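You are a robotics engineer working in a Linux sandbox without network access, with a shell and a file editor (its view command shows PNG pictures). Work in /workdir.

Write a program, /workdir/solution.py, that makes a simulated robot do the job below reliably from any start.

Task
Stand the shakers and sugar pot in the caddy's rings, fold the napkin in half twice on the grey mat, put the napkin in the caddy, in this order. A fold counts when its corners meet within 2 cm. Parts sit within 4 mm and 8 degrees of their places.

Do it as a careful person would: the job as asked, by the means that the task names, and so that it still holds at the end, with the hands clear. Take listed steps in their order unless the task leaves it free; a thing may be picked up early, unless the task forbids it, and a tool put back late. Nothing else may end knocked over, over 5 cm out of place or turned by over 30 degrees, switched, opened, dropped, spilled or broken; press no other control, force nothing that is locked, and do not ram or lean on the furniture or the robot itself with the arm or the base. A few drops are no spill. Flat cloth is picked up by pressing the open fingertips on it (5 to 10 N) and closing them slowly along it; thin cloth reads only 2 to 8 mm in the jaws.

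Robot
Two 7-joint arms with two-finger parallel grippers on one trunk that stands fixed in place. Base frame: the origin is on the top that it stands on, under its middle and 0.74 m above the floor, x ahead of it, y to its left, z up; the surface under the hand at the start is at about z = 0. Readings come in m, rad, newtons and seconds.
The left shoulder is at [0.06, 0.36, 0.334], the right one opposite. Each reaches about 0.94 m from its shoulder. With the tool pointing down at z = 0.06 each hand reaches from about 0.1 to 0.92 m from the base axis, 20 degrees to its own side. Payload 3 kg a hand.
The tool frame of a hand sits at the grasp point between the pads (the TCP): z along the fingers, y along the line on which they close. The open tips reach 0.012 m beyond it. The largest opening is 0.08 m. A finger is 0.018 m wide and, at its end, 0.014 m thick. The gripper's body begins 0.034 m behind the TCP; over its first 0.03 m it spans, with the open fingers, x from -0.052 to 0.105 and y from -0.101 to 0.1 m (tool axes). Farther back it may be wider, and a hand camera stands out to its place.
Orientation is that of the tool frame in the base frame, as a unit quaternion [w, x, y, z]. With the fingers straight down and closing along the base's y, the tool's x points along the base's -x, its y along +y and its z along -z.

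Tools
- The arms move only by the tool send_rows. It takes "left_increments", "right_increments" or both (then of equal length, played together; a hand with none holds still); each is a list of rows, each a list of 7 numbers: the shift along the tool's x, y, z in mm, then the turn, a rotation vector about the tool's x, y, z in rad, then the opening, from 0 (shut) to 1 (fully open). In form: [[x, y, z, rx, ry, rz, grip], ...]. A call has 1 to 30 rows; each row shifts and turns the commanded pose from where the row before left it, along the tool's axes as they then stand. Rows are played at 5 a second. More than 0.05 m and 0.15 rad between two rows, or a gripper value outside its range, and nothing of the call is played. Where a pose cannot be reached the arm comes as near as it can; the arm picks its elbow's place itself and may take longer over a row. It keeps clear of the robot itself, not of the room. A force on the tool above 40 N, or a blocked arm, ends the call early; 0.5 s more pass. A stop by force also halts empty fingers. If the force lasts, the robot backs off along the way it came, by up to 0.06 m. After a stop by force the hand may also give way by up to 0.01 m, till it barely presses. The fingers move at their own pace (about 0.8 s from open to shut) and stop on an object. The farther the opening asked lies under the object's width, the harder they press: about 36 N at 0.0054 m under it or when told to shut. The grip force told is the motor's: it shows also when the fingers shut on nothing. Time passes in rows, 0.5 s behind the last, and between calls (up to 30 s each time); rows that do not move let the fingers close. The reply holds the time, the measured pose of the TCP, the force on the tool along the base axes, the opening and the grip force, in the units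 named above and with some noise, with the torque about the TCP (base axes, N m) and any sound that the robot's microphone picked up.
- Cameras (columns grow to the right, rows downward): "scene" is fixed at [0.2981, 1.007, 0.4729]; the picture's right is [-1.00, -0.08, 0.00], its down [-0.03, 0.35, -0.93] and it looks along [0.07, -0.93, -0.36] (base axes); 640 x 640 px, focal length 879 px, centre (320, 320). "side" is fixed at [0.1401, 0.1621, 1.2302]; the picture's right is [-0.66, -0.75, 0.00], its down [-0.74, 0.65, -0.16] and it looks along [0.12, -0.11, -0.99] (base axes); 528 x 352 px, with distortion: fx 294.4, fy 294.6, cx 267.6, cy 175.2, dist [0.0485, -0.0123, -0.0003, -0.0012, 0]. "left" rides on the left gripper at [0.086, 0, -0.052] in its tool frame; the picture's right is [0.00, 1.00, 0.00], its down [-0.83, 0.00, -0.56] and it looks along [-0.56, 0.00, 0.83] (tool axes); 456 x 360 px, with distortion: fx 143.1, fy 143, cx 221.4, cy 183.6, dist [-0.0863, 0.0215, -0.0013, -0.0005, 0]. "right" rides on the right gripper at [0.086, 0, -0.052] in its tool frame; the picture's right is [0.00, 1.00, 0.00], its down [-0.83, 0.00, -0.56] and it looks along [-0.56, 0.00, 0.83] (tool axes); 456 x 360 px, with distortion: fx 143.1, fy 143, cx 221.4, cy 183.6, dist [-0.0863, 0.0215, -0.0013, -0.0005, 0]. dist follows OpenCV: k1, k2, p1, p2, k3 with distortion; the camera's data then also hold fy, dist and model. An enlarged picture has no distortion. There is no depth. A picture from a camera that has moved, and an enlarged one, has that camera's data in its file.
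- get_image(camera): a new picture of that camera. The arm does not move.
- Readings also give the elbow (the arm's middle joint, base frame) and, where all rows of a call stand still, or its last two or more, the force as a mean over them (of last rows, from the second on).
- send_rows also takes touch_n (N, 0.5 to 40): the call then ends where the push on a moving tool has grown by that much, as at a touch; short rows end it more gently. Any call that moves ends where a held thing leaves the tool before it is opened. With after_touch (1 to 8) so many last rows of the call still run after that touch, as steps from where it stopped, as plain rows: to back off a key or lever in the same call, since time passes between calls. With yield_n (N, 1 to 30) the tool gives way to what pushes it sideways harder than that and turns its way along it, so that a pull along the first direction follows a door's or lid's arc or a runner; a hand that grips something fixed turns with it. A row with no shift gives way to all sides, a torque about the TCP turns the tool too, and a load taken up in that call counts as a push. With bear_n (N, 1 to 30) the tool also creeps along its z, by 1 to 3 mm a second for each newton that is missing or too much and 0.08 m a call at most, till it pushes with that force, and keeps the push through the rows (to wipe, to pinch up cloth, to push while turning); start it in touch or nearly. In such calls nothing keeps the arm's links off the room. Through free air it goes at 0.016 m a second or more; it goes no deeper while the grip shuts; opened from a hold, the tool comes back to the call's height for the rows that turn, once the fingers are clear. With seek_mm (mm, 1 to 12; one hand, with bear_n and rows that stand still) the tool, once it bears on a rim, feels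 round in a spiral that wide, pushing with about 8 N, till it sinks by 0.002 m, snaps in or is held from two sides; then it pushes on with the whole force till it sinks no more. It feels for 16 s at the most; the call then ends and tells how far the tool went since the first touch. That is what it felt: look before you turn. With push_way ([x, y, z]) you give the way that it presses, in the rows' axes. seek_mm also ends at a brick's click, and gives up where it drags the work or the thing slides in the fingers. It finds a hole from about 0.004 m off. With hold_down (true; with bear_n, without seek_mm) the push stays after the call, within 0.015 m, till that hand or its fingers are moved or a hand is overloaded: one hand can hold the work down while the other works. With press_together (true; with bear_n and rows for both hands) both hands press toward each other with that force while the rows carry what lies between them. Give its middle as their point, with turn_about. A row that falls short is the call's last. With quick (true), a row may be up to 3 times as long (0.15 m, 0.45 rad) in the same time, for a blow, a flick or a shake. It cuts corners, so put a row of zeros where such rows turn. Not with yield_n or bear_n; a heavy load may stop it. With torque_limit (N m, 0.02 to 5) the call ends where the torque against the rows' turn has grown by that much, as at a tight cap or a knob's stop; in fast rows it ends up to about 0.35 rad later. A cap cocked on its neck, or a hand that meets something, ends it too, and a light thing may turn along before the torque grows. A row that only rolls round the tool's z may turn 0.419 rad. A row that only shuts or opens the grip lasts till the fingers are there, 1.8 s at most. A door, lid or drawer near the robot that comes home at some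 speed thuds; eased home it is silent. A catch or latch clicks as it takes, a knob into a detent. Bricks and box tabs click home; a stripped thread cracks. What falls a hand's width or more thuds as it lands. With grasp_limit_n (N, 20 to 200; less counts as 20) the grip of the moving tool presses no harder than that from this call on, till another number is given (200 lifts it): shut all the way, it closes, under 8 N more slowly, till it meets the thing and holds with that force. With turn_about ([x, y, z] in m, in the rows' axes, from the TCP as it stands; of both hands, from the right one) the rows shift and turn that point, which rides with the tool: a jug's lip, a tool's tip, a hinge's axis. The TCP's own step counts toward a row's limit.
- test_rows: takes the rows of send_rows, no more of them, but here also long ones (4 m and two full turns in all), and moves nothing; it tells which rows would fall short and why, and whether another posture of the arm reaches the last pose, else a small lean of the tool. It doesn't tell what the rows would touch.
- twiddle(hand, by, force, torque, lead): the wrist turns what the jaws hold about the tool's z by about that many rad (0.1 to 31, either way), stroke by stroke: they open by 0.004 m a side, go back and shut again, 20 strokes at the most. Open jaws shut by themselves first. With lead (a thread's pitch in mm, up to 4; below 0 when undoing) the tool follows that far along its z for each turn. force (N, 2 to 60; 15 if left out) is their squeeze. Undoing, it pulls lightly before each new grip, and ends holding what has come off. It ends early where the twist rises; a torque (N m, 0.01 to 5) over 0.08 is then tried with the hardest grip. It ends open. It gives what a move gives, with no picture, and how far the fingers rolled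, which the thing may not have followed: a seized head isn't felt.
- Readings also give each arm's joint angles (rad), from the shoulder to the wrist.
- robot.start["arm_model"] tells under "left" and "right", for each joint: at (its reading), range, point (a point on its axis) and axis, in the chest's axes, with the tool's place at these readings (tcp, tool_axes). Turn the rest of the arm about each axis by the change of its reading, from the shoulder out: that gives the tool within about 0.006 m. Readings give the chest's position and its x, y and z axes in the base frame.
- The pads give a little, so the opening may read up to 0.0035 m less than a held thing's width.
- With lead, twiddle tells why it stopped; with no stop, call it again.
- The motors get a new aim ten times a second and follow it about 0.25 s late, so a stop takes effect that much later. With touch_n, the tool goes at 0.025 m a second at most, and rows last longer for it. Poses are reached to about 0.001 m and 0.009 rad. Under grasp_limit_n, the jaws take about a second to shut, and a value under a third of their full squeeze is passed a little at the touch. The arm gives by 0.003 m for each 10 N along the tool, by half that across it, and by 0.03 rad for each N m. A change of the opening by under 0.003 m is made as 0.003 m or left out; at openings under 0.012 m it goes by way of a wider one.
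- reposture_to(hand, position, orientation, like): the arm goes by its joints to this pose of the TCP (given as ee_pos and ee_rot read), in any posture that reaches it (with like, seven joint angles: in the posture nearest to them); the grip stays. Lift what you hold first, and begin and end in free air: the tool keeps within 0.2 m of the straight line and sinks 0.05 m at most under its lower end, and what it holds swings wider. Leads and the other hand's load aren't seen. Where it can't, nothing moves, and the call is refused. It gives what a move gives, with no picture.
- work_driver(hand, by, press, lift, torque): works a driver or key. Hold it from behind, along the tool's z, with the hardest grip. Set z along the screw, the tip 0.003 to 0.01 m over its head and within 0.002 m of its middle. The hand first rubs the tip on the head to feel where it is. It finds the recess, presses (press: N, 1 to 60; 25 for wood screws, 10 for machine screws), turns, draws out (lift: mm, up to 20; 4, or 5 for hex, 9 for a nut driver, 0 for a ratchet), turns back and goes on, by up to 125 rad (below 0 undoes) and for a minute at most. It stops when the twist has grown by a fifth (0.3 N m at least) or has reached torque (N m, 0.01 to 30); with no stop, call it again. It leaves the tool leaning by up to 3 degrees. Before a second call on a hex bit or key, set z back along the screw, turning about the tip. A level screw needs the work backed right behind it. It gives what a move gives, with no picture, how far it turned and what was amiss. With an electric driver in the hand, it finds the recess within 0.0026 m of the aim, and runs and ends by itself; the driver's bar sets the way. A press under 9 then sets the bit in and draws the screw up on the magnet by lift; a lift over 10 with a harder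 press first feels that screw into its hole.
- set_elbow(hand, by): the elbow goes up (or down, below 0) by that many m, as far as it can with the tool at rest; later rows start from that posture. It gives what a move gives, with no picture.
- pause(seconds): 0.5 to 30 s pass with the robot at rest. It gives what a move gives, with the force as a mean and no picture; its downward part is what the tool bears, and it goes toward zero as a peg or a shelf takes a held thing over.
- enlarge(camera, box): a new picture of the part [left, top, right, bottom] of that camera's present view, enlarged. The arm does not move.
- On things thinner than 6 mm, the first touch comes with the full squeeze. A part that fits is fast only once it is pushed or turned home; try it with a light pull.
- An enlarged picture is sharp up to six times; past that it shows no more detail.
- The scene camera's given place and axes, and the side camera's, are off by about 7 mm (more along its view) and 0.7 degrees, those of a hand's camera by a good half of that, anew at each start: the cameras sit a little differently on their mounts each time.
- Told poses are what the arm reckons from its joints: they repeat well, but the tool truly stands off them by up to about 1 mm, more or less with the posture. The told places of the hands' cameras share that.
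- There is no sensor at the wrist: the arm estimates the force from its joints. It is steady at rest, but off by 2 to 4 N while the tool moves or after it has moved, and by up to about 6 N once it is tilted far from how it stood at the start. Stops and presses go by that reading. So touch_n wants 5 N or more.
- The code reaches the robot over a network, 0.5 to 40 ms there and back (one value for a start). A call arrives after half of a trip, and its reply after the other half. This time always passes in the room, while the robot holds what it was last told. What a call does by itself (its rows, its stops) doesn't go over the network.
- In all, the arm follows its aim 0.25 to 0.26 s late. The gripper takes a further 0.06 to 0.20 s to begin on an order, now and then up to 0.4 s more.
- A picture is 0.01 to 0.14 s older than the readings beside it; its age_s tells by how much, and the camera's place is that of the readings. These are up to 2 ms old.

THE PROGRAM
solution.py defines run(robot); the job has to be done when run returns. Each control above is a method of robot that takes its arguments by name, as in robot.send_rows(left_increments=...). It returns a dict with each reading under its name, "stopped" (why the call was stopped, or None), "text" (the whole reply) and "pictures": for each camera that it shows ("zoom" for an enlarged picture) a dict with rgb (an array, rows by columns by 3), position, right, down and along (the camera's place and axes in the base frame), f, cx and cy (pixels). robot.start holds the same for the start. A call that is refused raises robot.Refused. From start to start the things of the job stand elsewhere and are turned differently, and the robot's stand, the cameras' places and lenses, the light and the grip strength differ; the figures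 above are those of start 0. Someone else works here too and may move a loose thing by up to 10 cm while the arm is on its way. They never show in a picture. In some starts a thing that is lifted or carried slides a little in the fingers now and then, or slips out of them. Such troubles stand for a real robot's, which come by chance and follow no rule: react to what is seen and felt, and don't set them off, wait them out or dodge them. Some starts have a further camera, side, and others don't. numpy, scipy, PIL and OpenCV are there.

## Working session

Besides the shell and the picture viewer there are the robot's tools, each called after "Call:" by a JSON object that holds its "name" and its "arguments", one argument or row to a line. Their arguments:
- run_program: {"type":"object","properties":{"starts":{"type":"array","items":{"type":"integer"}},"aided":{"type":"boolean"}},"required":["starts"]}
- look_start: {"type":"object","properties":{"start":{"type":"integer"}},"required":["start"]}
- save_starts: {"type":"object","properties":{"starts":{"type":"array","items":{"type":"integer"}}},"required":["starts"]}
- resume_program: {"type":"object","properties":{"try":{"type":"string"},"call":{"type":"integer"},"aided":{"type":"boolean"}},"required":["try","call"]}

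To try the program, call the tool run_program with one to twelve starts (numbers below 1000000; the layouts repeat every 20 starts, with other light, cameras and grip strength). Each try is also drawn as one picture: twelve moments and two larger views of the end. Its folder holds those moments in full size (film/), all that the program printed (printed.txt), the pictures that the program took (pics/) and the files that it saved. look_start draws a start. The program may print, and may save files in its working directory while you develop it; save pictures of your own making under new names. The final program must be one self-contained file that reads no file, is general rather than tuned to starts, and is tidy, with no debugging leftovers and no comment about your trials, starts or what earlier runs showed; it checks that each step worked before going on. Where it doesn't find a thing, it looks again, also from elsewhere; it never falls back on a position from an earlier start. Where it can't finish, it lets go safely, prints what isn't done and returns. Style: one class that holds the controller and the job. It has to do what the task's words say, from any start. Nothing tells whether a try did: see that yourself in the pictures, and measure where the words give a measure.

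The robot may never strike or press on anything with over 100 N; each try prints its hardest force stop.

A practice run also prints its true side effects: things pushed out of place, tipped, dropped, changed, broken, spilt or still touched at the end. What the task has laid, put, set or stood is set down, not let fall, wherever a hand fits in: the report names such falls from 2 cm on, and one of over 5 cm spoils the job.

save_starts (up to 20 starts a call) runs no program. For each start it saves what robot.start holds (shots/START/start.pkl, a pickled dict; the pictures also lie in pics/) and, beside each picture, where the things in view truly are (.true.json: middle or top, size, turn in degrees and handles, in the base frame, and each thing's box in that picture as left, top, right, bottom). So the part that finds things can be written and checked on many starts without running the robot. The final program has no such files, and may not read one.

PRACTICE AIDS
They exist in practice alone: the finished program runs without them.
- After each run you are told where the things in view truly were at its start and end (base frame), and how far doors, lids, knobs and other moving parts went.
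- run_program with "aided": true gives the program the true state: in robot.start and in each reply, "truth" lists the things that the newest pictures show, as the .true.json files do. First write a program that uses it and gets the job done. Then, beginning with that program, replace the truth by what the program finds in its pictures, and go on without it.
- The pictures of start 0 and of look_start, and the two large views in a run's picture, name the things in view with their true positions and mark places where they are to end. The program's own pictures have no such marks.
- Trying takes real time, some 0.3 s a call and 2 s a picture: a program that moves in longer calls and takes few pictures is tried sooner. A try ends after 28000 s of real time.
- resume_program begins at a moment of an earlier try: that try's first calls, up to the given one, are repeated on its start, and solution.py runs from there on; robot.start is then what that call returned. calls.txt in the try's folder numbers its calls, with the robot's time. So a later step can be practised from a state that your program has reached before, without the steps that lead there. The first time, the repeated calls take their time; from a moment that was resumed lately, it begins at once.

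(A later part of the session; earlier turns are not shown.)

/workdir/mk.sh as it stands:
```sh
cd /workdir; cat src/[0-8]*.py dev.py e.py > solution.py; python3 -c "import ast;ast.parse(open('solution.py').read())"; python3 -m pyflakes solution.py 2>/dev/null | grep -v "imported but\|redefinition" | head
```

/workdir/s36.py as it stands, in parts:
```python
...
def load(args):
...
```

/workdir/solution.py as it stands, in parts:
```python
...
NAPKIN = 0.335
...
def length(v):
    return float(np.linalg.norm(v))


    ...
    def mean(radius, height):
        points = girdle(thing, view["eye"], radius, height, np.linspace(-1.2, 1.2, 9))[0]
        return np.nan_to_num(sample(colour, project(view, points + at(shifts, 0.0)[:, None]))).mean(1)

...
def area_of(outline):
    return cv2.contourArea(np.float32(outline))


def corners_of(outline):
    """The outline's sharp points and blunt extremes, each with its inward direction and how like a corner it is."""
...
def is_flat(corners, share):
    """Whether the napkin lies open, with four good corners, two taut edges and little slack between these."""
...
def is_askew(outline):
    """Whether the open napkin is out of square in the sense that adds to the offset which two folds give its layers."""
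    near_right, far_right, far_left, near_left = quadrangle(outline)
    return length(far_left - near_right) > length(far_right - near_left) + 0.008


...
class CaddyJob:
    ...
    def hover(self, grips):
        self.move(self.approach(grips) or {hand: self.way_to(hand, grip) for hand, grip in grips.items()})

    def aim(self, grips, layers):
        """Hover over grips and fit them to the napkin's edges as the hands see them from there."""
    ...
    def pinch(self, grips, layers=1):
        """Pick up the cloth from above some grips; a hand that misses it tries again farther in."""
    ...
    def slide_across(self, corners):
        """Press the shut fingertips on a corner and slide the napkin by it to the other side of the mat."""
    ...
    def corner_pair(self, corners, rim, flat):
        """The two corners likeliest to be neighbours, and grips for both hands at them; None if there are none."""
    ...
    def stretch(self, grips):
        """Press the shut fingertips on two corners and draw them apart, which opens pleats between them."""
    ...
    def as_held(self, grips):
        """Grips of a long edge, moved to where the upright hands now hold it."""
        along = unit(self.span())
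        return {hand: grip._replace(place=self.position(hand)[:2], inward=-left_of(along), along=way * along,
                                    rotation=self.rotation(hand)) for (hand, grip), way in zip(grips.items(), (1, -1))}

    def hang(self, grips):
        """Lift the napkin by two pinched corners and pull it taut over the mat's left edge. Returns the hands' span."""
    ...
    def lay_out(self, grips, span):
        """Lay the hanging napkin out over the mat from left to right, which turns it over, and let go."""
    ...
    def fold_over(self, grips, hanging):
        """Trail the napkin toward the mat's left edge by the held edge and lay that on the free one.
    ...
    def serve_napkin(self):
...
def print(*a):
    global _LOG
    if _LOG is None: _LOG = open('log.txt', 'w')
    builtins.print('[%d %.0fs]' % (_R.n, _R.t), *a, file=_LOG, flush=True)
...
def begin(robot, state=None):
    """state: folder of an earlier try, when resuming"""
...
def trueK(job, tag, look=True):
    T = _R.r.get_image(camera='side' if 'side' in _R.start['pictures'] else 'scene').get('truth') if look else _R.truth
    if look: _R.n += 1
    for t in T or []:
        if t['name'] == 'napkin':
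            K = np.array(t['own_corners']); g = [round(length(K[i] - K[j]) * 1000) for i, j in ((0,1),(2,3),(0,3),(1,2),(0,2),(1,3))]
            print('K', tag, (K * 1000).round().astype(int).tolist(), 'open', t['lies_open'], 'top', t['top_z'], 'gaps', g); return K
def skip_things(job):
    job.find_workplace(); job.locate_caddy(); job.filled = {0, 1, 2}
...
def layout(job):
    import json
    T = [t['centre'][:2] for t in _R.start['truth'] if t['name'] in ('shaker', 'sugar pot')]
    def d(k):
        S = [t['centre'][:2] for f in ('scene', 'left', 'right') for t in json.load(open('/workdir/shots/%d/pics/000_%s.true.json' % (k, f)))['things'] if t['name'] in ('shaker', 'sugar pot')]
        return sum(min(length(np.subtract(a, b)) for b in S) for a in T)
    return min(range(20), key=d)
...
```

```bash
cd /workdir && ls runs/124_start0/src | head -3; for r in 119 124; do f=$(ls -d runs/${r}_* | head -1)/solution.py; echo "== $r"; sed -n '/^NAPKIN = /,/^ROUNDS/p' $f | grep -v "^#"; done; f=runs/124_start0/solution.py; sed -n '/    def lay_out/,/    def put_in_caddy/p' $f | grep -v "#D"; sed -n '/^def far_edge_grips/,/^def spine/p;/^def back_to_back/,/^def far/p' $f; sed -n '/    def drop_edge/,/    def lift_hands/p' $f| grep -v "#D"
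```

```text
== 119
NAPKIN = 0.335
Grip = namedtuple("Grip", "place inward along rotation flap margin gap")
MARGIN, FLAP, RUN_UP, STROKE = 0.02, 0.035, 0.021, 0.074
SLIDE_MARGIN, FOLD_MARGIN, DOUBLE_MARGINS, DOUBLE_FLAP, SPINE_FLAP = 0.025, 0.04, (0.022, 0.031), 0.036, 0.04
TIP_HEIGHT, TIP_THICKNESS, PRESS = 0.012, 0.014, {1: 0.002, 2: 0.002, 4: 0.003}
LAYER, SQUASHED = 0.002, 0.0008
LANDINGS = (((0.115, 0.1), (0.085, 0.07), (0.058, 0.043), (0.036, 0.026), (0.026, 0.022), (0.016, 0.019),
             (0.007, 0.015), (0.001, 0.01)),
            ((0.07, 0.112), (0.046, 0.082), (0.028, 0.047), (0.019, 0.026), (0.016, 0.022), (0.008, 0.019),
             (0.004, 0.015), (0.001, 0.01)))
ALLOWANCES = ({"left": (0.018, -0.007), "right": (0.008, 0.003)}, {"left": (0.011, -0.001), "right": (0.008, 0.001)})
TRAIL, ROUNDS = 0.045, 12



def unit(v):
    v = np.asarray(v, float)
    return v / (np.linalg.norm(v, axis=-1, keepdims=True) + 1e-12)


def length(v):
    return float(np.linalg.norm(v))


def heading(v):
    return float(np.arctan2(v[1], v[0]))


def direction(angle):
    return np.stack([np.cos(angle), np.sin(angle)], -1)


def left_of(v):
    return np.array([-v[1], v[0]])


def wrap(angle):
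    return (angle + np.pi) % (2 * np.pi) - np.pi


def at(xy, z):
    """Points of the plane, put at a height."""
    xy = np.asarray(xy, float)[..., :2]
    return np.concatenate([xy, np.broadcast_to(z, xy.shape[:-1])[..., None]], -1)


def pointing_down(yaw=0.0, pitch=0.0):
    """Tool orientation; its back faces yaw (the camera the other way) and the wrist leans back by pitch."""
    return Rotation.from_euler("ZY", [yaw, pitch]) * Rotation.from_matrix(np.diag([-1.0, 1.0, -1.0]))


def leaning(rot, angle, toward):
    """The same tool orientation with the wrist leant toward a level direction."""
    return Rotation.from_rotvec(angle * at(left_of(unit(toward)), 0.0)) * rot


def in_frame(frame, local):
    """Base-frame place of points given in a level frame (x, y, angle)."""
    along = direction(frame[2])
    local = np.asarray(local, float)
    return frame[:2] + local[..., :1] * along + local[..., 1:] * left_of(along)


def turned(v, angle):
    return in_frame(np.array([0.0, 0.0, angle]), v)


def rectangle(box):
    """Corners, anticlockwise, of (x, y, angle, length, width)."""
    along = direction(box[2])
    signs = np.array([[-1, -1], [1, -1], [1, 1], [-1, 1]]) / 2
    return np.array(box[:2]) + signs[:, :1] * box[3] * along + signs[:, 1:] * box[4] * left_of(along)


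def bounding_box(points):
    """Smallest (x, y, angle, length, width) round some points, with the angle nearest to the base's x."""
    centre, size, angle = cv2.minAreaRect(np.float32(points) * 1000)
    quarters = round(angle / 90)
    size = size[::-1] if quarters % 2 else size
    return np.array([centre[0] / 1000, centre[1] / 1000, np.radians(angle - 90 * quarters),
                     size[0] / 1000, size[1] / 1000])



def make_view(picture, mount=np.zeros(6)):
    """A picture with its camera, corrected by the mount's error (shift, turn) in the camera's own axes."""
    axes = np.array([picture["right"], picture["down"], picture["along"]], float).T
    return {"picture": picture, "rgb": np.float32(picture["rgb"]), "f": picture["f"],
            "centre": np.array([picture["cx"], picture["cy"]]) - 0.5,
            "eye": np.array(picture["position"]) + axes @ mount[:3],
            "axes": axes @ Rotation.from_rotvec(mount[3:]).as_matrix()}


def project(view, points):
    local = (points - view["eye"]) @ view["axes"]
    return view["f"] * local[..., :2] / np.maximum(local[..., 2:], 1e-4) + view["centre"]


def on_plane(view, pixels, z=0.0):
    rays = at((pixels - view["centre"]) / view["f"], 1.0) @ view["axes"].T
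    return (view["eye"] + rays * ((z - view["eye"][2]) / rays[..., 2:]))[..., :2]


def sample(image, pixels):
    """The picture's values at any array of pixel places; NaN outside of it."""
    flat = np.float32(np.clip(pixels, -1e4, 1e4)).reshape(-1, 2)
    padded = np.concatenate([flat, np.zeros((-len(flat) % 1024, 2), np.float32)]).reshape(-1, 1024, 2)
    values = cv2.remap(image, padded, None, cv2.INTER_LINEAR, borderMode=cv2.BORDER_CONSTANT,
                       borderValue=(np.nan,) * 4)
    return values.reshape((-1,) + image.shape[2:])[:len(flat)].reshape(pixels.shape[:-1] + image.shape[2:])


def floor_grid(low, high, cell):
    return np.stack(np.meshgrid(np.arange(low[0], high[0], cell), np.arange(low[1], high[1], cell),
                                indexing="ij"), -1)


def log_colour(view, blur):
    return np.log(cv2.GaussianBlur(view["rgb"], (0, 0), blur) + 6.0)


def largest_blob(mask):
    labels, count = ndimage.label(mask)
    if count == 0:
        return mask
    return labels == 1 + np.argmax(np.bincount(labels.ravel())[1:])


def disc(radius):
    return cv2.getStructuringElement(cv2.MORPH_ELLIPSE, (2 * radius + 1, 2 * radius + 1))


def opened(mask, radius):
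    return cv2.morphologyEx(np.uint8(mask), cv2.MORPH_OPEN, disc(radius)) > 0


def closed(mask, radius):
    return cv2.morphologyEx(np.uint8(mask), cv2.MORPH_CLOSE, disc(radius)) > 0


def steps_across(view, image, points, normals, reach, least):
    """Pixels where the image rises most steeply near 3D points along their normals, and which were found."""
    offsets = np.arange(-reach, reach + 1e-6, 0.0005)
    profiles = sample(image, project(view, points[:, None] + offsets[:, None] * normals[:, None]))
    slopes = np.nan_to_num(profiles[:, 4:] - profiles[:, :-4])
    best = np.clip(np.argmax(slopes, 1), 1, slopes.shape[1] - 2)
    before, peak, after = (slopes[np.arange(len(best)), best + k] for k in (-1, 0, 1))
    shift = np.clip((after - before) / (2 * (2 * peak - before - after) + 1e-9), -1, 1)
    found = (peak > least) & (peak >= np.maximum(before, after))
    return project(view, points + (offsets[best + 2] + 0.0005 * shift)[:, None] * normals), found



def find_mat(view):
    """The big patch that is bluer than the table, as a box; None if there is none."""
    grid = floor_grid((0.0, -0.8), (0.85, 0.3), 0.003)
    colour = sample(log_colour(view, 1.5), project(view, at(grid, 0.0)))
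    blue, green = colour[..., 2] - colour[..., 0], colour[..., 1] - (colour[..., 0] + colour[..., 2]) / 2
    plain = (np.abs(blue) < 0.45) & (np.abs(green) < 0.16)
    if plain.sum() < 5000:
        return None
    level = cv2.threshold(np.uint8((blue[plain] + 0.5) * 255), 0, 255, cv2.THRESH_OTSU)[0] / 255 - 0.5
    blob = largest_blob(opened(closed(plain & (blue > level), 2), 12))
    if blob.sum() < 5000:
        return None
    box = bounding_box(grid[blob])
    return box if blob.sum() * 0.003 ** 2 > 0.7 * box[3] * box[4] else None


def fit_mounts(pictures, mat):
    """Fit the mat's box and each hand camera's mount to the mat's edges in (hand, picture) pairs."""
    def mount(x, hand):
        return x[5:11] if hand == "left" else x[11:17]

    def sides(box):
        corners = rectangle(box)
        edges = np.roll(corners, -1, 0) - corners
        return corners, edges, unit(edges[:, ::-1] * [1, -1])

    def misses(x, seen):
        corners, _, normals = sides(x[:5])
        off = [((on_plane(make_view(picture, mount(x, hand)), pixels) - corners[side]) * normals[side]).sum(1)
               for hand, picture, pixels, side in seen]
        return np.concatenate(off + [x[5:] * np.tile([0.05] * 3 + [0.03] * 3, 2)]) * 1000

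    x = np.r_[mat, np.zeros(12)]
    side = np.repeat(np.arange(4), 40)
    part = np.tile(np.linspace(0.04, 0.96, 40), 4)[:, None]
    for reach in (0.03, 0.01, 0.004):
        corners, edges, normals = sides(x[:5])
        seen = []
        for hand, picture in pictures:
            view = make_view(picture, mount(x, hand))
            grey = cv2.GaussianBlur(view["rgb"].mean(2), (0, 0), 0.8)
            pixels, found = steps_across(view, grey, at(corners[side] + part * edges[side], 0.0),
                                         at(normals[side], 0.0), reach, 8.0)
            seen.append((hand, {**picture, "rgb": 0}, pixels[found], side[found]))
        x = least_squares(misses, x, args=(seen,), loss="soft_l1" if reach > 0.02 else "cauchy",
                          f_scale=reach * 120, x_scale=0.003, max_nfev=25).x
    share = np.sum(np.abs(misses(x, seen)[:-12]) < 1.0) / (len(side) * len(pictures))
    return x[:5], {hand: mount(x, hand) for hand in HANDS}, share



def tints(view, blur=1.0):
    """Log red/green and log green/blue of each pixel, against the picture's neutral grey."""
    colour = log_colour(view, blur)
    ratios = colour[..., :2] - colour[..., 1:]
    grey = (np.abs(ratios).max(2) < 0.25) & (colour[..., 1] > np.median(colour[..., 1]) - 0.2)
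    return ratios - (np.median(ratios[grey], 0).astype(np.float32) if grey.sum() > 500 else 0)


def gradients(view, blur):
    colour = log_colour(view, blur)
    return [cv2.Sobel(colour, cv2.CV_32F, dx, 1 - dx, ksize=3) / 8 for dx in (1, 0)]


def edge_strength(view, slopes, points, tangents, shifts, scale):
    """For each level shift of some 3D edge points, how clearly (0 to 1) those in view lie on edges."""
    normals = unit(project(view, points + 0.001 * tangents) - project(view, points))[:, ::-1] * [1, -1]
    pixels = project(view, points + at(shifts, 0.0)[:, None])
    across = sample(slopes[0], pixels) * normals[:, :1] + sample(slopes[1], pixels) * normals[:, 1:]
    size = np.abs(across.mean(2)) + 2 * np.abs(across - across.mean(2, keepdims=True)).mean(2)
    return np.nansum(size / (size + scale), 1) / np.maximum(np.isfinite(size).sum(1), 0.6 * len(points))


def circle(centre, radius, z, count):
    """Points and tangents of a level circle."""
    angles = np.arange(count) * 2 * np.pi / count
    return at(centre + radius * direction(angles), z), at(direction(angles + np.pi / 2), 0.0)


def caddy_edges(caddy):
    curves = [circle(in_frame(caddy, place), bore + wall, CADDY_TOP, 40)
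              for _, place, bore in RINGS for wall in (0.0, RING_WALL)]
    for half in (TRAY_HALF, TRAY_HALF - TRAY_WALL):
        corners = rectangle((*caddy, 2 * half, 2 * half))
        for a, b in zip(corners, np.roll(corners, -1, 0)):
            curves.append((at(np.linspace(a, b, 22)[1:-1], CADDY_TOP), np.tile(at(unit(b - a), 0.0), (20, 1))))
    return [np.concatenate(part) for part in zip(*curves)]


def find_caddy(view):
    """Rough (x, y, angle) of the caddy from its brass frame and ring plate; None if it isn't seen."""
    cell, size = 0.003, 67
    grid = floor_grid((0.0, -0.45), (0.95, 0.7), cell)
    tint = sample(tints(view), project(view, at(grid, 0.018)))
    brass = np.float32((tint[..., 1] > 0.4) & (tint[..., 0] < 0.75))
    local = floor_grid([-size * cell] * 2, [(size + 0.5) * cell] * 2, cell)
    best = (0.0, None)
    for angle in np.arange(-0.6, 0.61, 0.04):
        x, y = local @ direction(angle), local @ left_of(direction(angle))
        square = np.maximum(np.abs(x), np.abs(y))
        plate = (x < -TRAY_HALF) & (x > -0.175) & (np.abs(y) < 0.1)
        frame = np.abs(square - TRAY_HALF + 0.002) < 0.004
        bare = (square < 0.095) | ((np.abs(square - 0.133) < 0.006) & (x > -0.11))
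        model = np.float32(0.6 * frame / frame.sum() + 0.4 * plate / plate.sum() - bare / bare.sum())
        match = cv2.filter2D(brass, -1, model, borderType=cv2.BORDER_CONSTANT)
        where = np.unravel_index(np.argmax(match), match.shape)
        if match[where] > best[0]:
            best = (match[where], np.r_[grid[where], angle])
    return best[1] if best[0] > 0.5 else None


def fit_caddy(view, caddy, reach, turn):
    """The caddy's pose fitted to the rims of its rings and tray, and how well they match."""
    slopes = gradients(view, 0.8)

    def scores(angle, shifts):
        return edge_strength(view, slopes, *caddy_edges(caddy + [0, 0, angle]), shifts, 0.05)

    shifts = floor_grid([-reach] * 2, [reach + 1e-6] * 2, 0.001).reshape(-1, 2)
    angles = np.arange(-turn, turn + 1e-6, 0.008)
    table = np.array([scores(angle, shifts) for angle in angles])
    row, column = np.unravel_index(np.argmax(table), table.shape)
    start = np.r_[shifts[column], angles[row]]
    fine = minimize(lambda x: -scores(x[2] if turn else 0.0, x[None, :2])[0], start, method="Nelder-Mead",
                    options={"initial_simplex": start + np.r_[[[0, 0, 0]], np.diag([5e-4, 5e-4, 3e-3])],
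                             "xatol": 1e-4, "fatol": 1e-3})
    return caddy + fine.x * [1, 1, bool(turn)], -fine.fun


def band_colour(view, kind):
    """How much (0 to 1) each pixel has the colour of the band round such a thing."""
    tint = tints(view, 0.8)
    if kind == "shaker":
        return np.clip(np.minimum(tint[..., 0] - 0.02, 0.06 - 2.0 * tint[..., 1]) / 0.1, 0, 1)
    return np.clip(np.minimum(-tint[..., 0] - 0.1, 0.3 + 2.0 * tint[..., 1]) / 0.15, 0, 1)


def hold_point(thing):
    """Where on its axis a thing is gripped. It stands if its yaw is None, else it lies with its top that way."""
    shape = THINGS[thing.kind]
    return at(thing.place, thing.floor + shape["hold" if thing.yaw is None else "radius"])


def girdle(thing, eye, radius, height, angles):
    """Points and tangents of a circle round a thing's axis, at angles from the side that faces the eye."""
    axis = UP if thing.yaw is None else at(direction(thing.yaw), 0.0)
    centre = hold_point(thing) + (height - THINGS[thing.kind]["hold"]) * axis
    across = unit(np.cross(axis, eye - centre))
    plane = np.array([np.cross(across, axis), across])
    return centre + radius * direction(angles) @ plane, direction(angles + np.pi / 2) @ plane


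def band_match(view, colour, thing, shifts):
    """For each level shift of a thing, how much (0 to 1) its band shows the colour and its surroundings don't."""
    shape = THINGS[thing.kind]

    def mean(radius, heights):
        points = np.concatenate([girdle(thing, view["eye"], radius, z, np.linspace(-1.2, 1.2, 7))[0] for z in heights])
        return np.nan_to_num(sample(colour, project(view, points + at(shifts, 0.0)[:, None]))).mean(1)

    beside = mean(shape["radius"] + 0.03, shape["band"][:1]) + mean(0.008, (THING_TOP - 0.008,))
    return mean(shape["radius"], np.linspace(*shape["band"], 3)) - beside


def thing_edges(view, thing):
    """Points and tangents of the edges that a thing shows to a camera."""
    shape = THINGS[thing.kind]
    around = np.arange(48) * np.pi / 24
    surface = np.concatenate([girdle(thing, view["eye"], r, z, around)[0] for r, z in shape["outline"]])
    hull = surface[cv2.convexHull(np.float32(project(view, surface)), returnPoints=False)[:, 0]]
    curves = [girdle(thing, view["eye"], r, z, np.linspace(-1.4, 1.4, 20)) for r, z in shape["rims"]]
    for a, b in zip(hull, np.roll(hull, -1, 0)):
        count = max(1, round(length(b - a) / 0.003))
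        curves.append((a + (b - a) * (np.arange(count)[:, None] + 0.5) / count, np.tile(unit(b - a), (count, 1))))
    return [np.concatenate(part) for part in zip(*curves)]
< truncated lines 330-3057 >
..., touch_n=12)
            self.attempt(self.set_opening, dict.fromkeys(holding, 0.03))
        low = [hand for hand in HANDS if self.position(hand)[2] < CLEAR_HEIGHT - 0.01]
        if low:
            self.attempt(self.lift_hands, low)
        self.park_both()

    def serve_napkin(self):
        smoothed = False
        for _ in range(ROUNDS):
            try:
                outline = self.see_napkin()
                if self.folds == 2 and self.in_caddy(outline):
                    if smoothed:
                        return
                    self.smooth_top(quadrangle(outline), CADDY_FLOOR)
                    smoothed = True
                    continue
                if self.folds and not is_folded(outline, self.folds):
                    print("bad fold")  #D
                keep(self)  #D
                if self.folds == 0:
                    self.fold_once(outline)
                elif self.folds == 1:
                    self.fold_again(quadrangle(outline))
                else:
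                    self.put_in_caddy(quadrangle(outline))
            except (RuntimeError, self.robot.Refused) as trouble:
                print(f"Trouble: {trouble}")
                self.release_cloth()
        raise RuntimeError("the napkin isn't folded and in the caddy")

    # ------------------------------------------------------------ the job

    def do(self):
        try:
            self.find_workplace()
            self.stand_things()
            self.serve_napkin()
        except (RuntimeError, self.robot.Refused) as trouble:
            print(f"Not done: {trouble}")
        self.park_both()


import pickle, time, builtins, traceback, sys
np.set_printoptions(precision=4, suppress=True, linewidth=220)
_LOG = None
_R = None
def print(*a):
    global _LOG
    if _LOG is None: _LOG = open('log.txt', 'w')
    builtins.print('[%d %.0fs]' % (_R.n, _R.t), *a, file=_LOG, flush=True)
def say(*a): builtins.print(*a)
class Proxy:
    def __init__(s, robot):
        global _R
        _R = s; s.r = robot; s.start = robot.start; s.Refused = robot.Refused; s.n = 0; s.t = 0; s.truth = robot.start.get('truth'); s.job = None
    def __getattr__(s, name):
        f = getattr(s.r, name)
        def call(**k):
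            r = f(**k); s.n += 1; s.t = r.get('t', s.t)
            if r.get('truth'): s.truth = r['truth']
            if r.get('stopped') and 'limit' in r['stopped']: print('STOP', [(np.round(r[h+'_ft_force']).tolist(), np.round(r[h+'_ee_pos'],3).tolist(), r[h+'_grip_width'], np.round(r[h+'_joint angles'],2).tolist()) for h in HANDS if h in r['stopped']])
            if name != 'test_rows':
                extra = [l for l in r['text'].split('\n') if l and not l.startswith(('left_', 'right_', 'chest', 't:', 'left joints', 'right joints', 'stops so far', 'zoom', 'picture'))]
                if extra and name not in ('enlarge', 'get_image'): print('   >>', sys._getframe(2).f_code.co_name, ' | '.join(extra)[:230])
            elif 'fall short' in r['text']: print('   test', r['text'][:110])
            for cam, p in r.get('pictures', {}).items():
                j = s.job
                pickle.dump({**p, 'truth': r.get('truth'), 'hand': k.get('camera'), 'mount': j.mount.get(k.get('camera'), np.zeros(6)), 'mat': j.mat, 'caddy': j.caddy,
                             'poses': {h: (j.position(h), j.rotation(h).as_matrix(), j.width(h)) for h in HANDS}}, open('p%03d.pkl' % s.n, 'wb'))
                print('   pic', k.get('camera'), sys._getframe(2).f_code.co_name, sys._getframe(1).f_code.co_name)
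            return r
        return call
def begin(robot, state=None):
    """state: folder of an earlier try, when resuming"""
    P = Proxy(robot)
    if state:
        st = pickle.load(open(state + '/state.pkl', 'rb')); P.start = pickle.load(open(state + '/start.pkl', 'rb'))
    job = CaddyJob(P); P.job = job
    if state:
        job.__dict__.update(st); job.reading = P.pause(seconds=0.5)
        job.opening = {h: (job.width(h) if job.width(h) > 0.008 else 0.0) for h in HANDS}
    pickle.dump({k: v for k, v in P.start.items()}, open('start.pkl', 'wb'))
    return job
def keep(job):
    pickle.dump({k: v for k, v in job.__dict__.items() if k not in ('robot', 'reading', 'opening', 'lens')}, open('state.pkl', 'wb')); print('KEEP')
def guarded(f):
    def run(robot):
        try: f(robot)
        except Exception:
            print(traceback.format_exc()); say('EXC', traceback.format_exc().strip().split('\n')[-1][:110])
    return run
def trueK(job, tag, look=True):
    T = _R.r.get_image(camera='side' if 'side' in _R.start['pictures'] else 'scene').get('truth') if look else _R.truth
    if look: _R.n += 1
    for t in T or []:
        if t['name'] == 'napkin':
            K = np.array(t['own_corners']); g = [round(length(K[i] - K[j]) * 1000) for i, j in ((0,1),(2,3),(0,3),(1,2),(0,2),(1,3))]
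            print('K', tag, (K * 1000).round().astype(int).tolist(), 'open', t['lies_open'], 'top', t['top_z'], 'gaps', g); return K
def skip_things(job):
    job.find_workplace(); job.locate_caddy(); job.filled = {0, 1, 2}
def snap(job, point, half, cam='scene'):
    v = make_view(_R.start['pictures'][cam]); c = project(v, np.array(point, float)); r = v['f'] * half / length(point - v['eye'])
    size = np.array(v['rgb'].shape[1::-1]); box = np.r_[np.clip(c - r, 0, size - 20), np.clip(c + r, 20, size)]
    job.robot.enlarge(camera=cam, box=box.astype(int).tolist())
def between(job): return (job.position('left') + job.position('right')) / 2
def variant(first):
    import os
    return max(int(d[:3]) for d in os.listdir('/workdir/runs') if d[:3].isdigit() and os.path.exists('/workdir/runs/' + d + '/calls.txt')) + 1 - first
def layout(job):
    import json
    T = [t['centre'][:2] for t in _R.start['truth'] if t['name'] in ('shaker', 'sugar pot')]
    def d(k):
        S = [t['centre'][:2] for f in ('scene', 'left', 'right') for t in json.load(open('/workdir/shots/%d/pics/000_%s.true.json' % (k, f)))['things'] if t['name'] in ('shaker', 'sugar pot')]
        return sum(min(length(np.subtract(a, b)) for b in S) for a in T)
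    return min(range(20), key=d)
def both(job, tag, grips):
    for hand in grips: job.look(hand, job.position(hand)[:2], 0.06, 0.02)
    trueK(job, tag, False); print('tcp', [job.position(h).tolist() for h in HANDS])
def until(job, folds):
    for _ in range(8):
        job.last = o = job.see_napkin()
        if job.folds == folds: keep(job); return
        if job.folds: is_folded(o, 1); job.fold_again(quadrangle(o))
        else: job.fold_once(o)
@guarded
def run(robot):
    job = begin(robot)
    skip_things(job); until(job, 2); is_folded(job.last, 2)
    job.smooth_top(quadrangle(job.last), 0.0); o = job.see_napkin(); is_folded(o, 2)
    job.put_in_caddy(quadrangle(o)); o = job.see_napkin(); job.in_caddy(o); keep(job)
    job.smooth_top(quadrangle(o), CADDY_FLOOR); job.in_caddy(job.see_napkin())
    def lay_out(self, grips, span):
        """Lay the hanging napkin out over the mat from left to right, and let go."""
        end = self.lane_end() + 0.02
        self.swing([(self.lane(far, 0.44), z, span, lean) for far, z, lean in
                    ((0.0, 0.35, 0.35), (0.03, 0.315, 0.35), (0.11, 0.27, 0.35), (0.24, 0.12, 0.15),
                     (end - 0.025, 0.05, 0.0))], 0.03)
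        self.napkin = self.lane(0.2, 0.44)
        grips = {hand: shifted(grip, 0.025) for hand, grip in self.as_held(grips).items()}
        self.tried = [shifted(grip, grip.flap, -grip.margin).place for grip in grips.values()]
        self.drop_edge(grips, 1)

    # ------------------------------------------------------------ folding

    def corners_near(self, expected, reach, half):
        """The ends of the napkin's free edge, each as the hand on its side sees it; None for one that doesn't lie well."""
        along, found = unit(expected[1] - expected[0]), []
        for hand, place, side in zip(HANDS, expected, (-1, 1)):
            outline = self.cloth_in(self.look(hand, place, half), 0.007)
            corners = [corner for corner in ([] if outline is None else corners_of(outline))
                       if length(corner.point - place) < reach and corner.inward @ (left_of(along) - side * along) > 1.0]
            best = max(corners, key=lambda corner: corner.merit, default=None)
            found.append(best.point if best and best.merit > 0.2 else None)
        return found

    def fold_flat(self, grips):
        """Draw the flat napkin toward the mat's left edge by the held edge and lay that on the free one.

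        Returns False, with the edge still held, if the free corners don't lie well.
        """
        far, span = self.lane_end(), length(self.span()) * direction(self.mat[2])
        self.swing([((self.position("left") + self.position("right"))[:2] / 2, 0.06, self.span(), None)]
                   + [(self.lane(far - back, 0.39), z, span, 0.0)
                      for back, z in ((0.27, 0.125), (0.305, 0.125), (0.26, 0.125), (0.235, 0.12))], 0.02)
        middle = self.lane(far - 0.075, 0.39)
        target = self.corners_near([middle + side * unit(span) * NAPKIN / 2 for side in (-1, 1)], 0.06, 0.11)
        if any(corner is None for corner in target) or length(target[1] - target[0]) < 0.92 * NAPKIN:
            return False
        self.napkin = np.mean(target, 0) + NAPKIN / 4 * left_of(unit(span))
        self.lay_edge(over_edge(self.as_held(grips), target))
        return True

    def fold_once(self, outline):
        """Bring the napkin a stage nearer to its first fold: onto the mat, spread out, or folded."""
        corners = corners_of(outline)
        share = area_of(outline) / NAPKIN ** 2
        flat = is_flat(corners, share)
        pair = self.corner_pair(corners, len(outline), flat) if share > 0.33 else None
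        if pair is None:
            return self.slide_across(corners)
        points, grips = pair
        self.stretched = not self.stretched and share > 0.6 and length(points[1] - points[0]) < NAPKIN - 0.025
        if self.stretched:
            return self.stretch(grips)
        self.tried += points
        if flat and grips["left"].inward[1] < -0.8:
            grips = self.pinch(self.aim(grips, 1))
            if self.fold_flat(grips):
                return
        else:
            self.hover(grips)
            grips = self.pinch(grips)
        self.lay_out(grips, self.hang(grips))

    def fold_again(self, corners):
        """Fold the far end of the halved napkin onto its near end, after drawing that away from the trunk."""
        grips = self.pinch(back_to_back(self.aim(far_edge_grips(corners), 2)), 2)
        right = grips["right"]
        top = right.place[0] - min(self.fence() - 0.11, 0.6)
        self.carry(grips, ((0.0, 0.02), (top, 0.19), (top + 0.02, 0.125), (top + 0.04, 0.115)))
        expected = corners[0] - ((corners[0] - right.place) @ right.inward - top - 0.2) * right.inward
        outline = self.cloth_in(self.look("right", expected, 0.11), 0.005)
        corner = None if outline is None else corner_toward(outline, right.inward - right.along)
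        if corner is None or length(corner - expected) > 0.07:
            raise RuntimeError("the near end of the napkin doesn't lie well")
        shift = corner - shifted(right, right.flap, -right.margin).place
        self.napkin = corner + NAPKIN / 4 * (right.along - right.inward)
        self.lay_edge({hand: grip._replace(place=grip.place + shift) for hand, grip in grips.items()})

    def put_in_caddy(self, corners):
def back_to_back(grips):
    """Grips close together, with the hands' backs facing and their wrists leant apart as far as they need."""
    pitch = np.interp(length(grips["right"].place - grips["left"].place), (0.1, 0.16), (0.36, 0.2))
    return {hand: grip._replace(rotation=pointing_down(heading(grip.along), -pitch - more))
            for (hand, grip), more in zip(grips.items(), (0.02, -0.02))}


def far_edge_grips(corners):
def far_edge_grips(corners):
    """Grips at the far edge of the halved napkin. Its left end, a loop that stands high, is told from the other corners."""
    left = corners[1] + corners[3] - corners[0]
    ends = (left + (corners[2] - left) * [0.4, 1.0], corners[1])
    along = unit(ends[1] - ends[0])
    inward = -left_of(along)
    return back_to_back({hand: Grip(end + way * margin * along + DOUBLE_FLAP * inward, inward, way * along, None,
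                                    DOUBLE_FLAP, margin, DOUBLE_FLAP + RUN_UP)
                         for hand, end, way, margin in zip(HANDS, ends, (1, -1), DOUBLE_MARGINS)})


def spine_grip(corners):
    def drop_edge(self, grips, layers):
        """Set the held edge down at the grips, on top of some layers, let it go, smooth it and lift the hands."""
        floor = LAYER * layers
        self.carry(grips, ((0.0, floor + 0.007), (0.0, floor + 0.002)))
        self.held = []
        self.carry(grips, [(0.005, floor + 0.002, 0.01), *[(0.011, floor + 0.003, 0.026)] * 2,
                           (0.011, floor + 0.035, 0.026)], 0.02)
        self.smooth({hand: shifted(grip, grip.flap) for hand, grip in grips.items()}, layers)
        self.lift_hands(grips)
        for hand, grip in sorted(grips.items(), reverse=True):
            if grip.margin > 0.03:
                self.smooth_corner(hand, grip, layers)

    def smooth_corner(self, hand, grip, layers):
        """Stroke out the corner beside the place of a grip."""
        outward = unit(grip.inward - grip.along)
        yaw = yaw_of(grip.rotation) + wrap(heading(outward) - heading(grip.inward))
        corner = grip._replace(place=shifted(grip, grip.flap, -grip.margin).place, inward=outward,
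                               rotation=pointing_down(yaw))
        if hand == "left":
            self.park("right")
        above = waypoint(corner, -STROKE, 0.08)
        self.move({hand: [(at(above[0], 0.14), corner.rotation), above]})
        self.bend_wrist(hand)
        self.smooth({hand: corner}, layers)
        self.lift_hands([hand])

    def smooth(self, grips, layers):
        """Pin the cloth with one fingertip, a stroke short of the grips, and stroke it out to them with the other."""
        down = [(-STROKE, LAYER * layers + z, 0.0) for z in (0.035, 0.035, 0.02, 0.008, 0.003)]
        stroke = [(opening / 2 - STROKE, SQUASHED * layers + 0.00025, opening, 0.0055)
                  for opening in (0.0, *np.linspace(0.0, FULL_OPENING, 12), FULL_OPENING)]
        self.attempt(self.carry, grips, down + stroke, 0.02)

    def lay_edge(self, grips):
        """Make the next fold: bring the held edge down on the free one in an arc, and leave it there."""
        layers = 2 * 2 ** self.folds
        grips = {hand: shifted(grip, *ALLOWANCES[self.folds][hand]) for hand, grip in grips.items()}
        self.carry(grips, [(-short, LAYER * layers + z) for short, z in LANDINGS[self.folds]])
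        self.folds += 1
        self.drop_edge(grips, layers)

    def lift_hands(self, hands):ls: cannot access 'runs/124_start0/src': No such file or directory
```

```bash
cd /workdir && cat > e.py <<'EOF'
DOUBLE_MARGINS, DOUBLE_FLAP = (0.022, 0.031), 0.036
class Job2(CaddyJob):
    def fold_once(self, outline):
        corners = corners_of(outline)
        share = area_of(outline) / NAPKIN ** 2
        flat = is_flat(corners, share)
        print("open", round(share, 2), flat, is_askew(outline), [((c.point * 1000).round().astype(int).tolist(), round(c.merit, 2)) for c in corners])
        flat = flat and (self.turns >= 3 or is_askew(outline))
        pair = self.corner_pair(corners, len(outline), flat) if share > 0.33 else None
        if pair is None:
            return self.slide_across(corners)
        points, grips = pair
        self.stretched = not self.stretched and share > 0.6 and length(points[1] - points[0]) < NAPKIN - 0.025
        if self.stretched:
            return self.stretch(grips)
        self.tried += points
        if flat and grips["left"].inward[1] < -0.8:
            grips = self.pinch(self.aim(grips, 1))
            trueK(self, "held")
            if self.fold_over(grips, False):
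                return
            grips = self.as_held(grips)
        else:
            self.hover(grips)
            grips = self.pinch(grips)
        self.lay_out(grips, self.hang(grips))
CaddyJob = Job2
@guarded
def run(robot):
    global ALLOWANCES
    job = begin(robot); V = layout(job) % 2; print('VAR', V); y = (0.0, 0.005)[V]
    ALLOWANCES = ({"left": (0.018 + y, -0.007), "right": (0.008 + y, 0.003)}, {"left": (0.007, 0.0025), "right": (0.004, -0.0025)})
    skip_things(job); job.serve_napkin()
EOF
cat > s44.py <<'EOF'
# s44.py runs: fold 1, mat and tray states relative to A
import sys,numpy as np,re
from s36 import load
f=lambda v:'%3d,%3d'%tuple(np.round(v[:2]))
sp=lambda K,n=3:np.linalg.norm((K[:,None]-K)[...,:n],axis=2).max()
st=lambda K:'(%s)(%s)(%s,%2d)'%(f(K[1]-K[0]),f(K[2]-K[0]),f(K[3]-K[0]),K[3,2]-K[0,2])+' %2d %2d'%(sp(K),sp(K,2)) if K is not None else 'none'
G={}
for d,V,K1,K2,K3,E,L in sorted(load([a for a in sys.argv[1:] if a[0]!='-']),key=lambda r:r[1]):
    w=[l for l in L if 'w pinch' in l]; w=[round(float(x)*1000,1) for l in w[-2:] for x in re.findall(r'0\.\d+',l.split('w pinch')[1])]
    if '-q' not in sys.argv: print(d[14:].replace('start',''),V,'f1 (%s)(%s)'%(f(K1[1]-K1[0]),f(K1[2]-K1[3])),'mat',st(K2),'tray',st(K3),w,'n%d'%sum('] open' in l for l in L),'T'*sum('Trouble' in l for l in L))
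    G.setdefault(V,[]).append((K2-K2[0],None if K3 is None else K3-K3[0]))
for V,g in G.items():
    for i,n in enumerate(('mat','tray')):
        S=[x[i] for x in g if x[i] is not None]; M=np.array([K for K in S if np.abs(K).max()<45])
        print(V,n,len(g),st(M.mean(0)),'sd',M.std(0)[1:,:2].round().astype(int).tolist(),'pass',sum(sp(K)<=20 for K in S),sum(sp(K,2)<=20 for K in S))
EOF
grep -n "ALLOWANCES\[" src/*.py | head -2; sh mk.sh && python3 -c "import ast;ast.parse(open('solution.py').read())" && echo ok; python3 s44.py 119 121 122 124 -q
```

```text
src/80_napkin.py:181:        grips = {hand: shifted(grip, *ALLOWANCES[self.folds][hand]) for hand, grip in grips.items()}
ok
 mat 21 (  2,  4)( -5, -3)(  9, -1, 8) 14 14 sd [[2, 7], [7, 5], [6, 8]] pass 15 17
 tray 21 (  2,  6)( -3,  1)(  9,  2, 3) 12 12 sd [[2, 7], [9, 5], [12, 10]] pass 9 10
(0.0005, 0.04, 0) (-0.02, 0.04) mat 4 (  2,  8)( -6,  2)(  5,  7,10) 13 12 sd [[0, 1], [1, 2], [1, 2]] pass 4 4
(0.0005, 0.04, 0) (-0.02, 0.04) tray 4 (  0, 15)(-11, 14)(  5, 20, 1) 21 21 sd [[3, 7], [4, 8], [9, 8]] pass 2 2
(0.0005, 0.047, -0.015) (-0.02, 0.04) mat 3 (  3,  7)( -8,  3)(  6,  3,10) 14 14 sd [[1, 1], [3, 4], [1, 2]] pass 3 3
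(0.0005, 0.047, -0.015) (-0.02, 0.04) tray 3 (  5, 11)( -9,  9)( 25, 13, 7) 35 34 sd [[1, 1], [4, 2], [7, 5]] pass 0 0
(0.0005, 0.054, 0) (-0.02, 0.04) mat 4 (  3,  7)( -5,  2)(  6,  4, 6) 11 11 sd [[1, 1], [1, 3], [2, 2]] pass 4 4
(0.0005, 0.054, 0) (-0.02, 0.04) tray 4 (  3, 14)( -8, 12)( 16, 11, 0) 23 23 sd [[1, 4], [4, 5], [13, 2]] pass 2 2
(0.045, 0.035, -0.35) mat 3 (  1,  6)(-12, -5)(  3,  0,12) 17 17 sd [[1, 0], [5, 0], [5, 3]] pass 2 2
(0.045, 0.035, -0.35) tray 3 (  0, 11)(-15,  2)( -5,  4, 6) 17 17 sd [[1, 2], [6, 3], [6, 1]] pass 1 1
(0.047, 0.015, 0) mat 4 (  2,  6)( -9, -2)(  6,  2,10) 16 15 sd [[1, 1], [3, 5], [2, 4]] pass 3 4
(0.047, 0.015, 0) tray 4 (  1, 11)(-12,  4)( -2, 10, 4) 14 14 sd [[1, 4], [5, 8], [12, 9]] pass 1 2
(0.047, 0.03, 0) mat 4 (  2,  5)( -6, -2)(  4,  5, 9) 13 12 sd [[0, 1], [2, 1], [2, 2]] pass 4 4
(0.047, 0.03, 0) tray 4 ( -5, 12)(-17,  6)( -9, 14, 5) 17 17 sd [[6, 3], [7, 4], [11, 6]] pass 1 1
```

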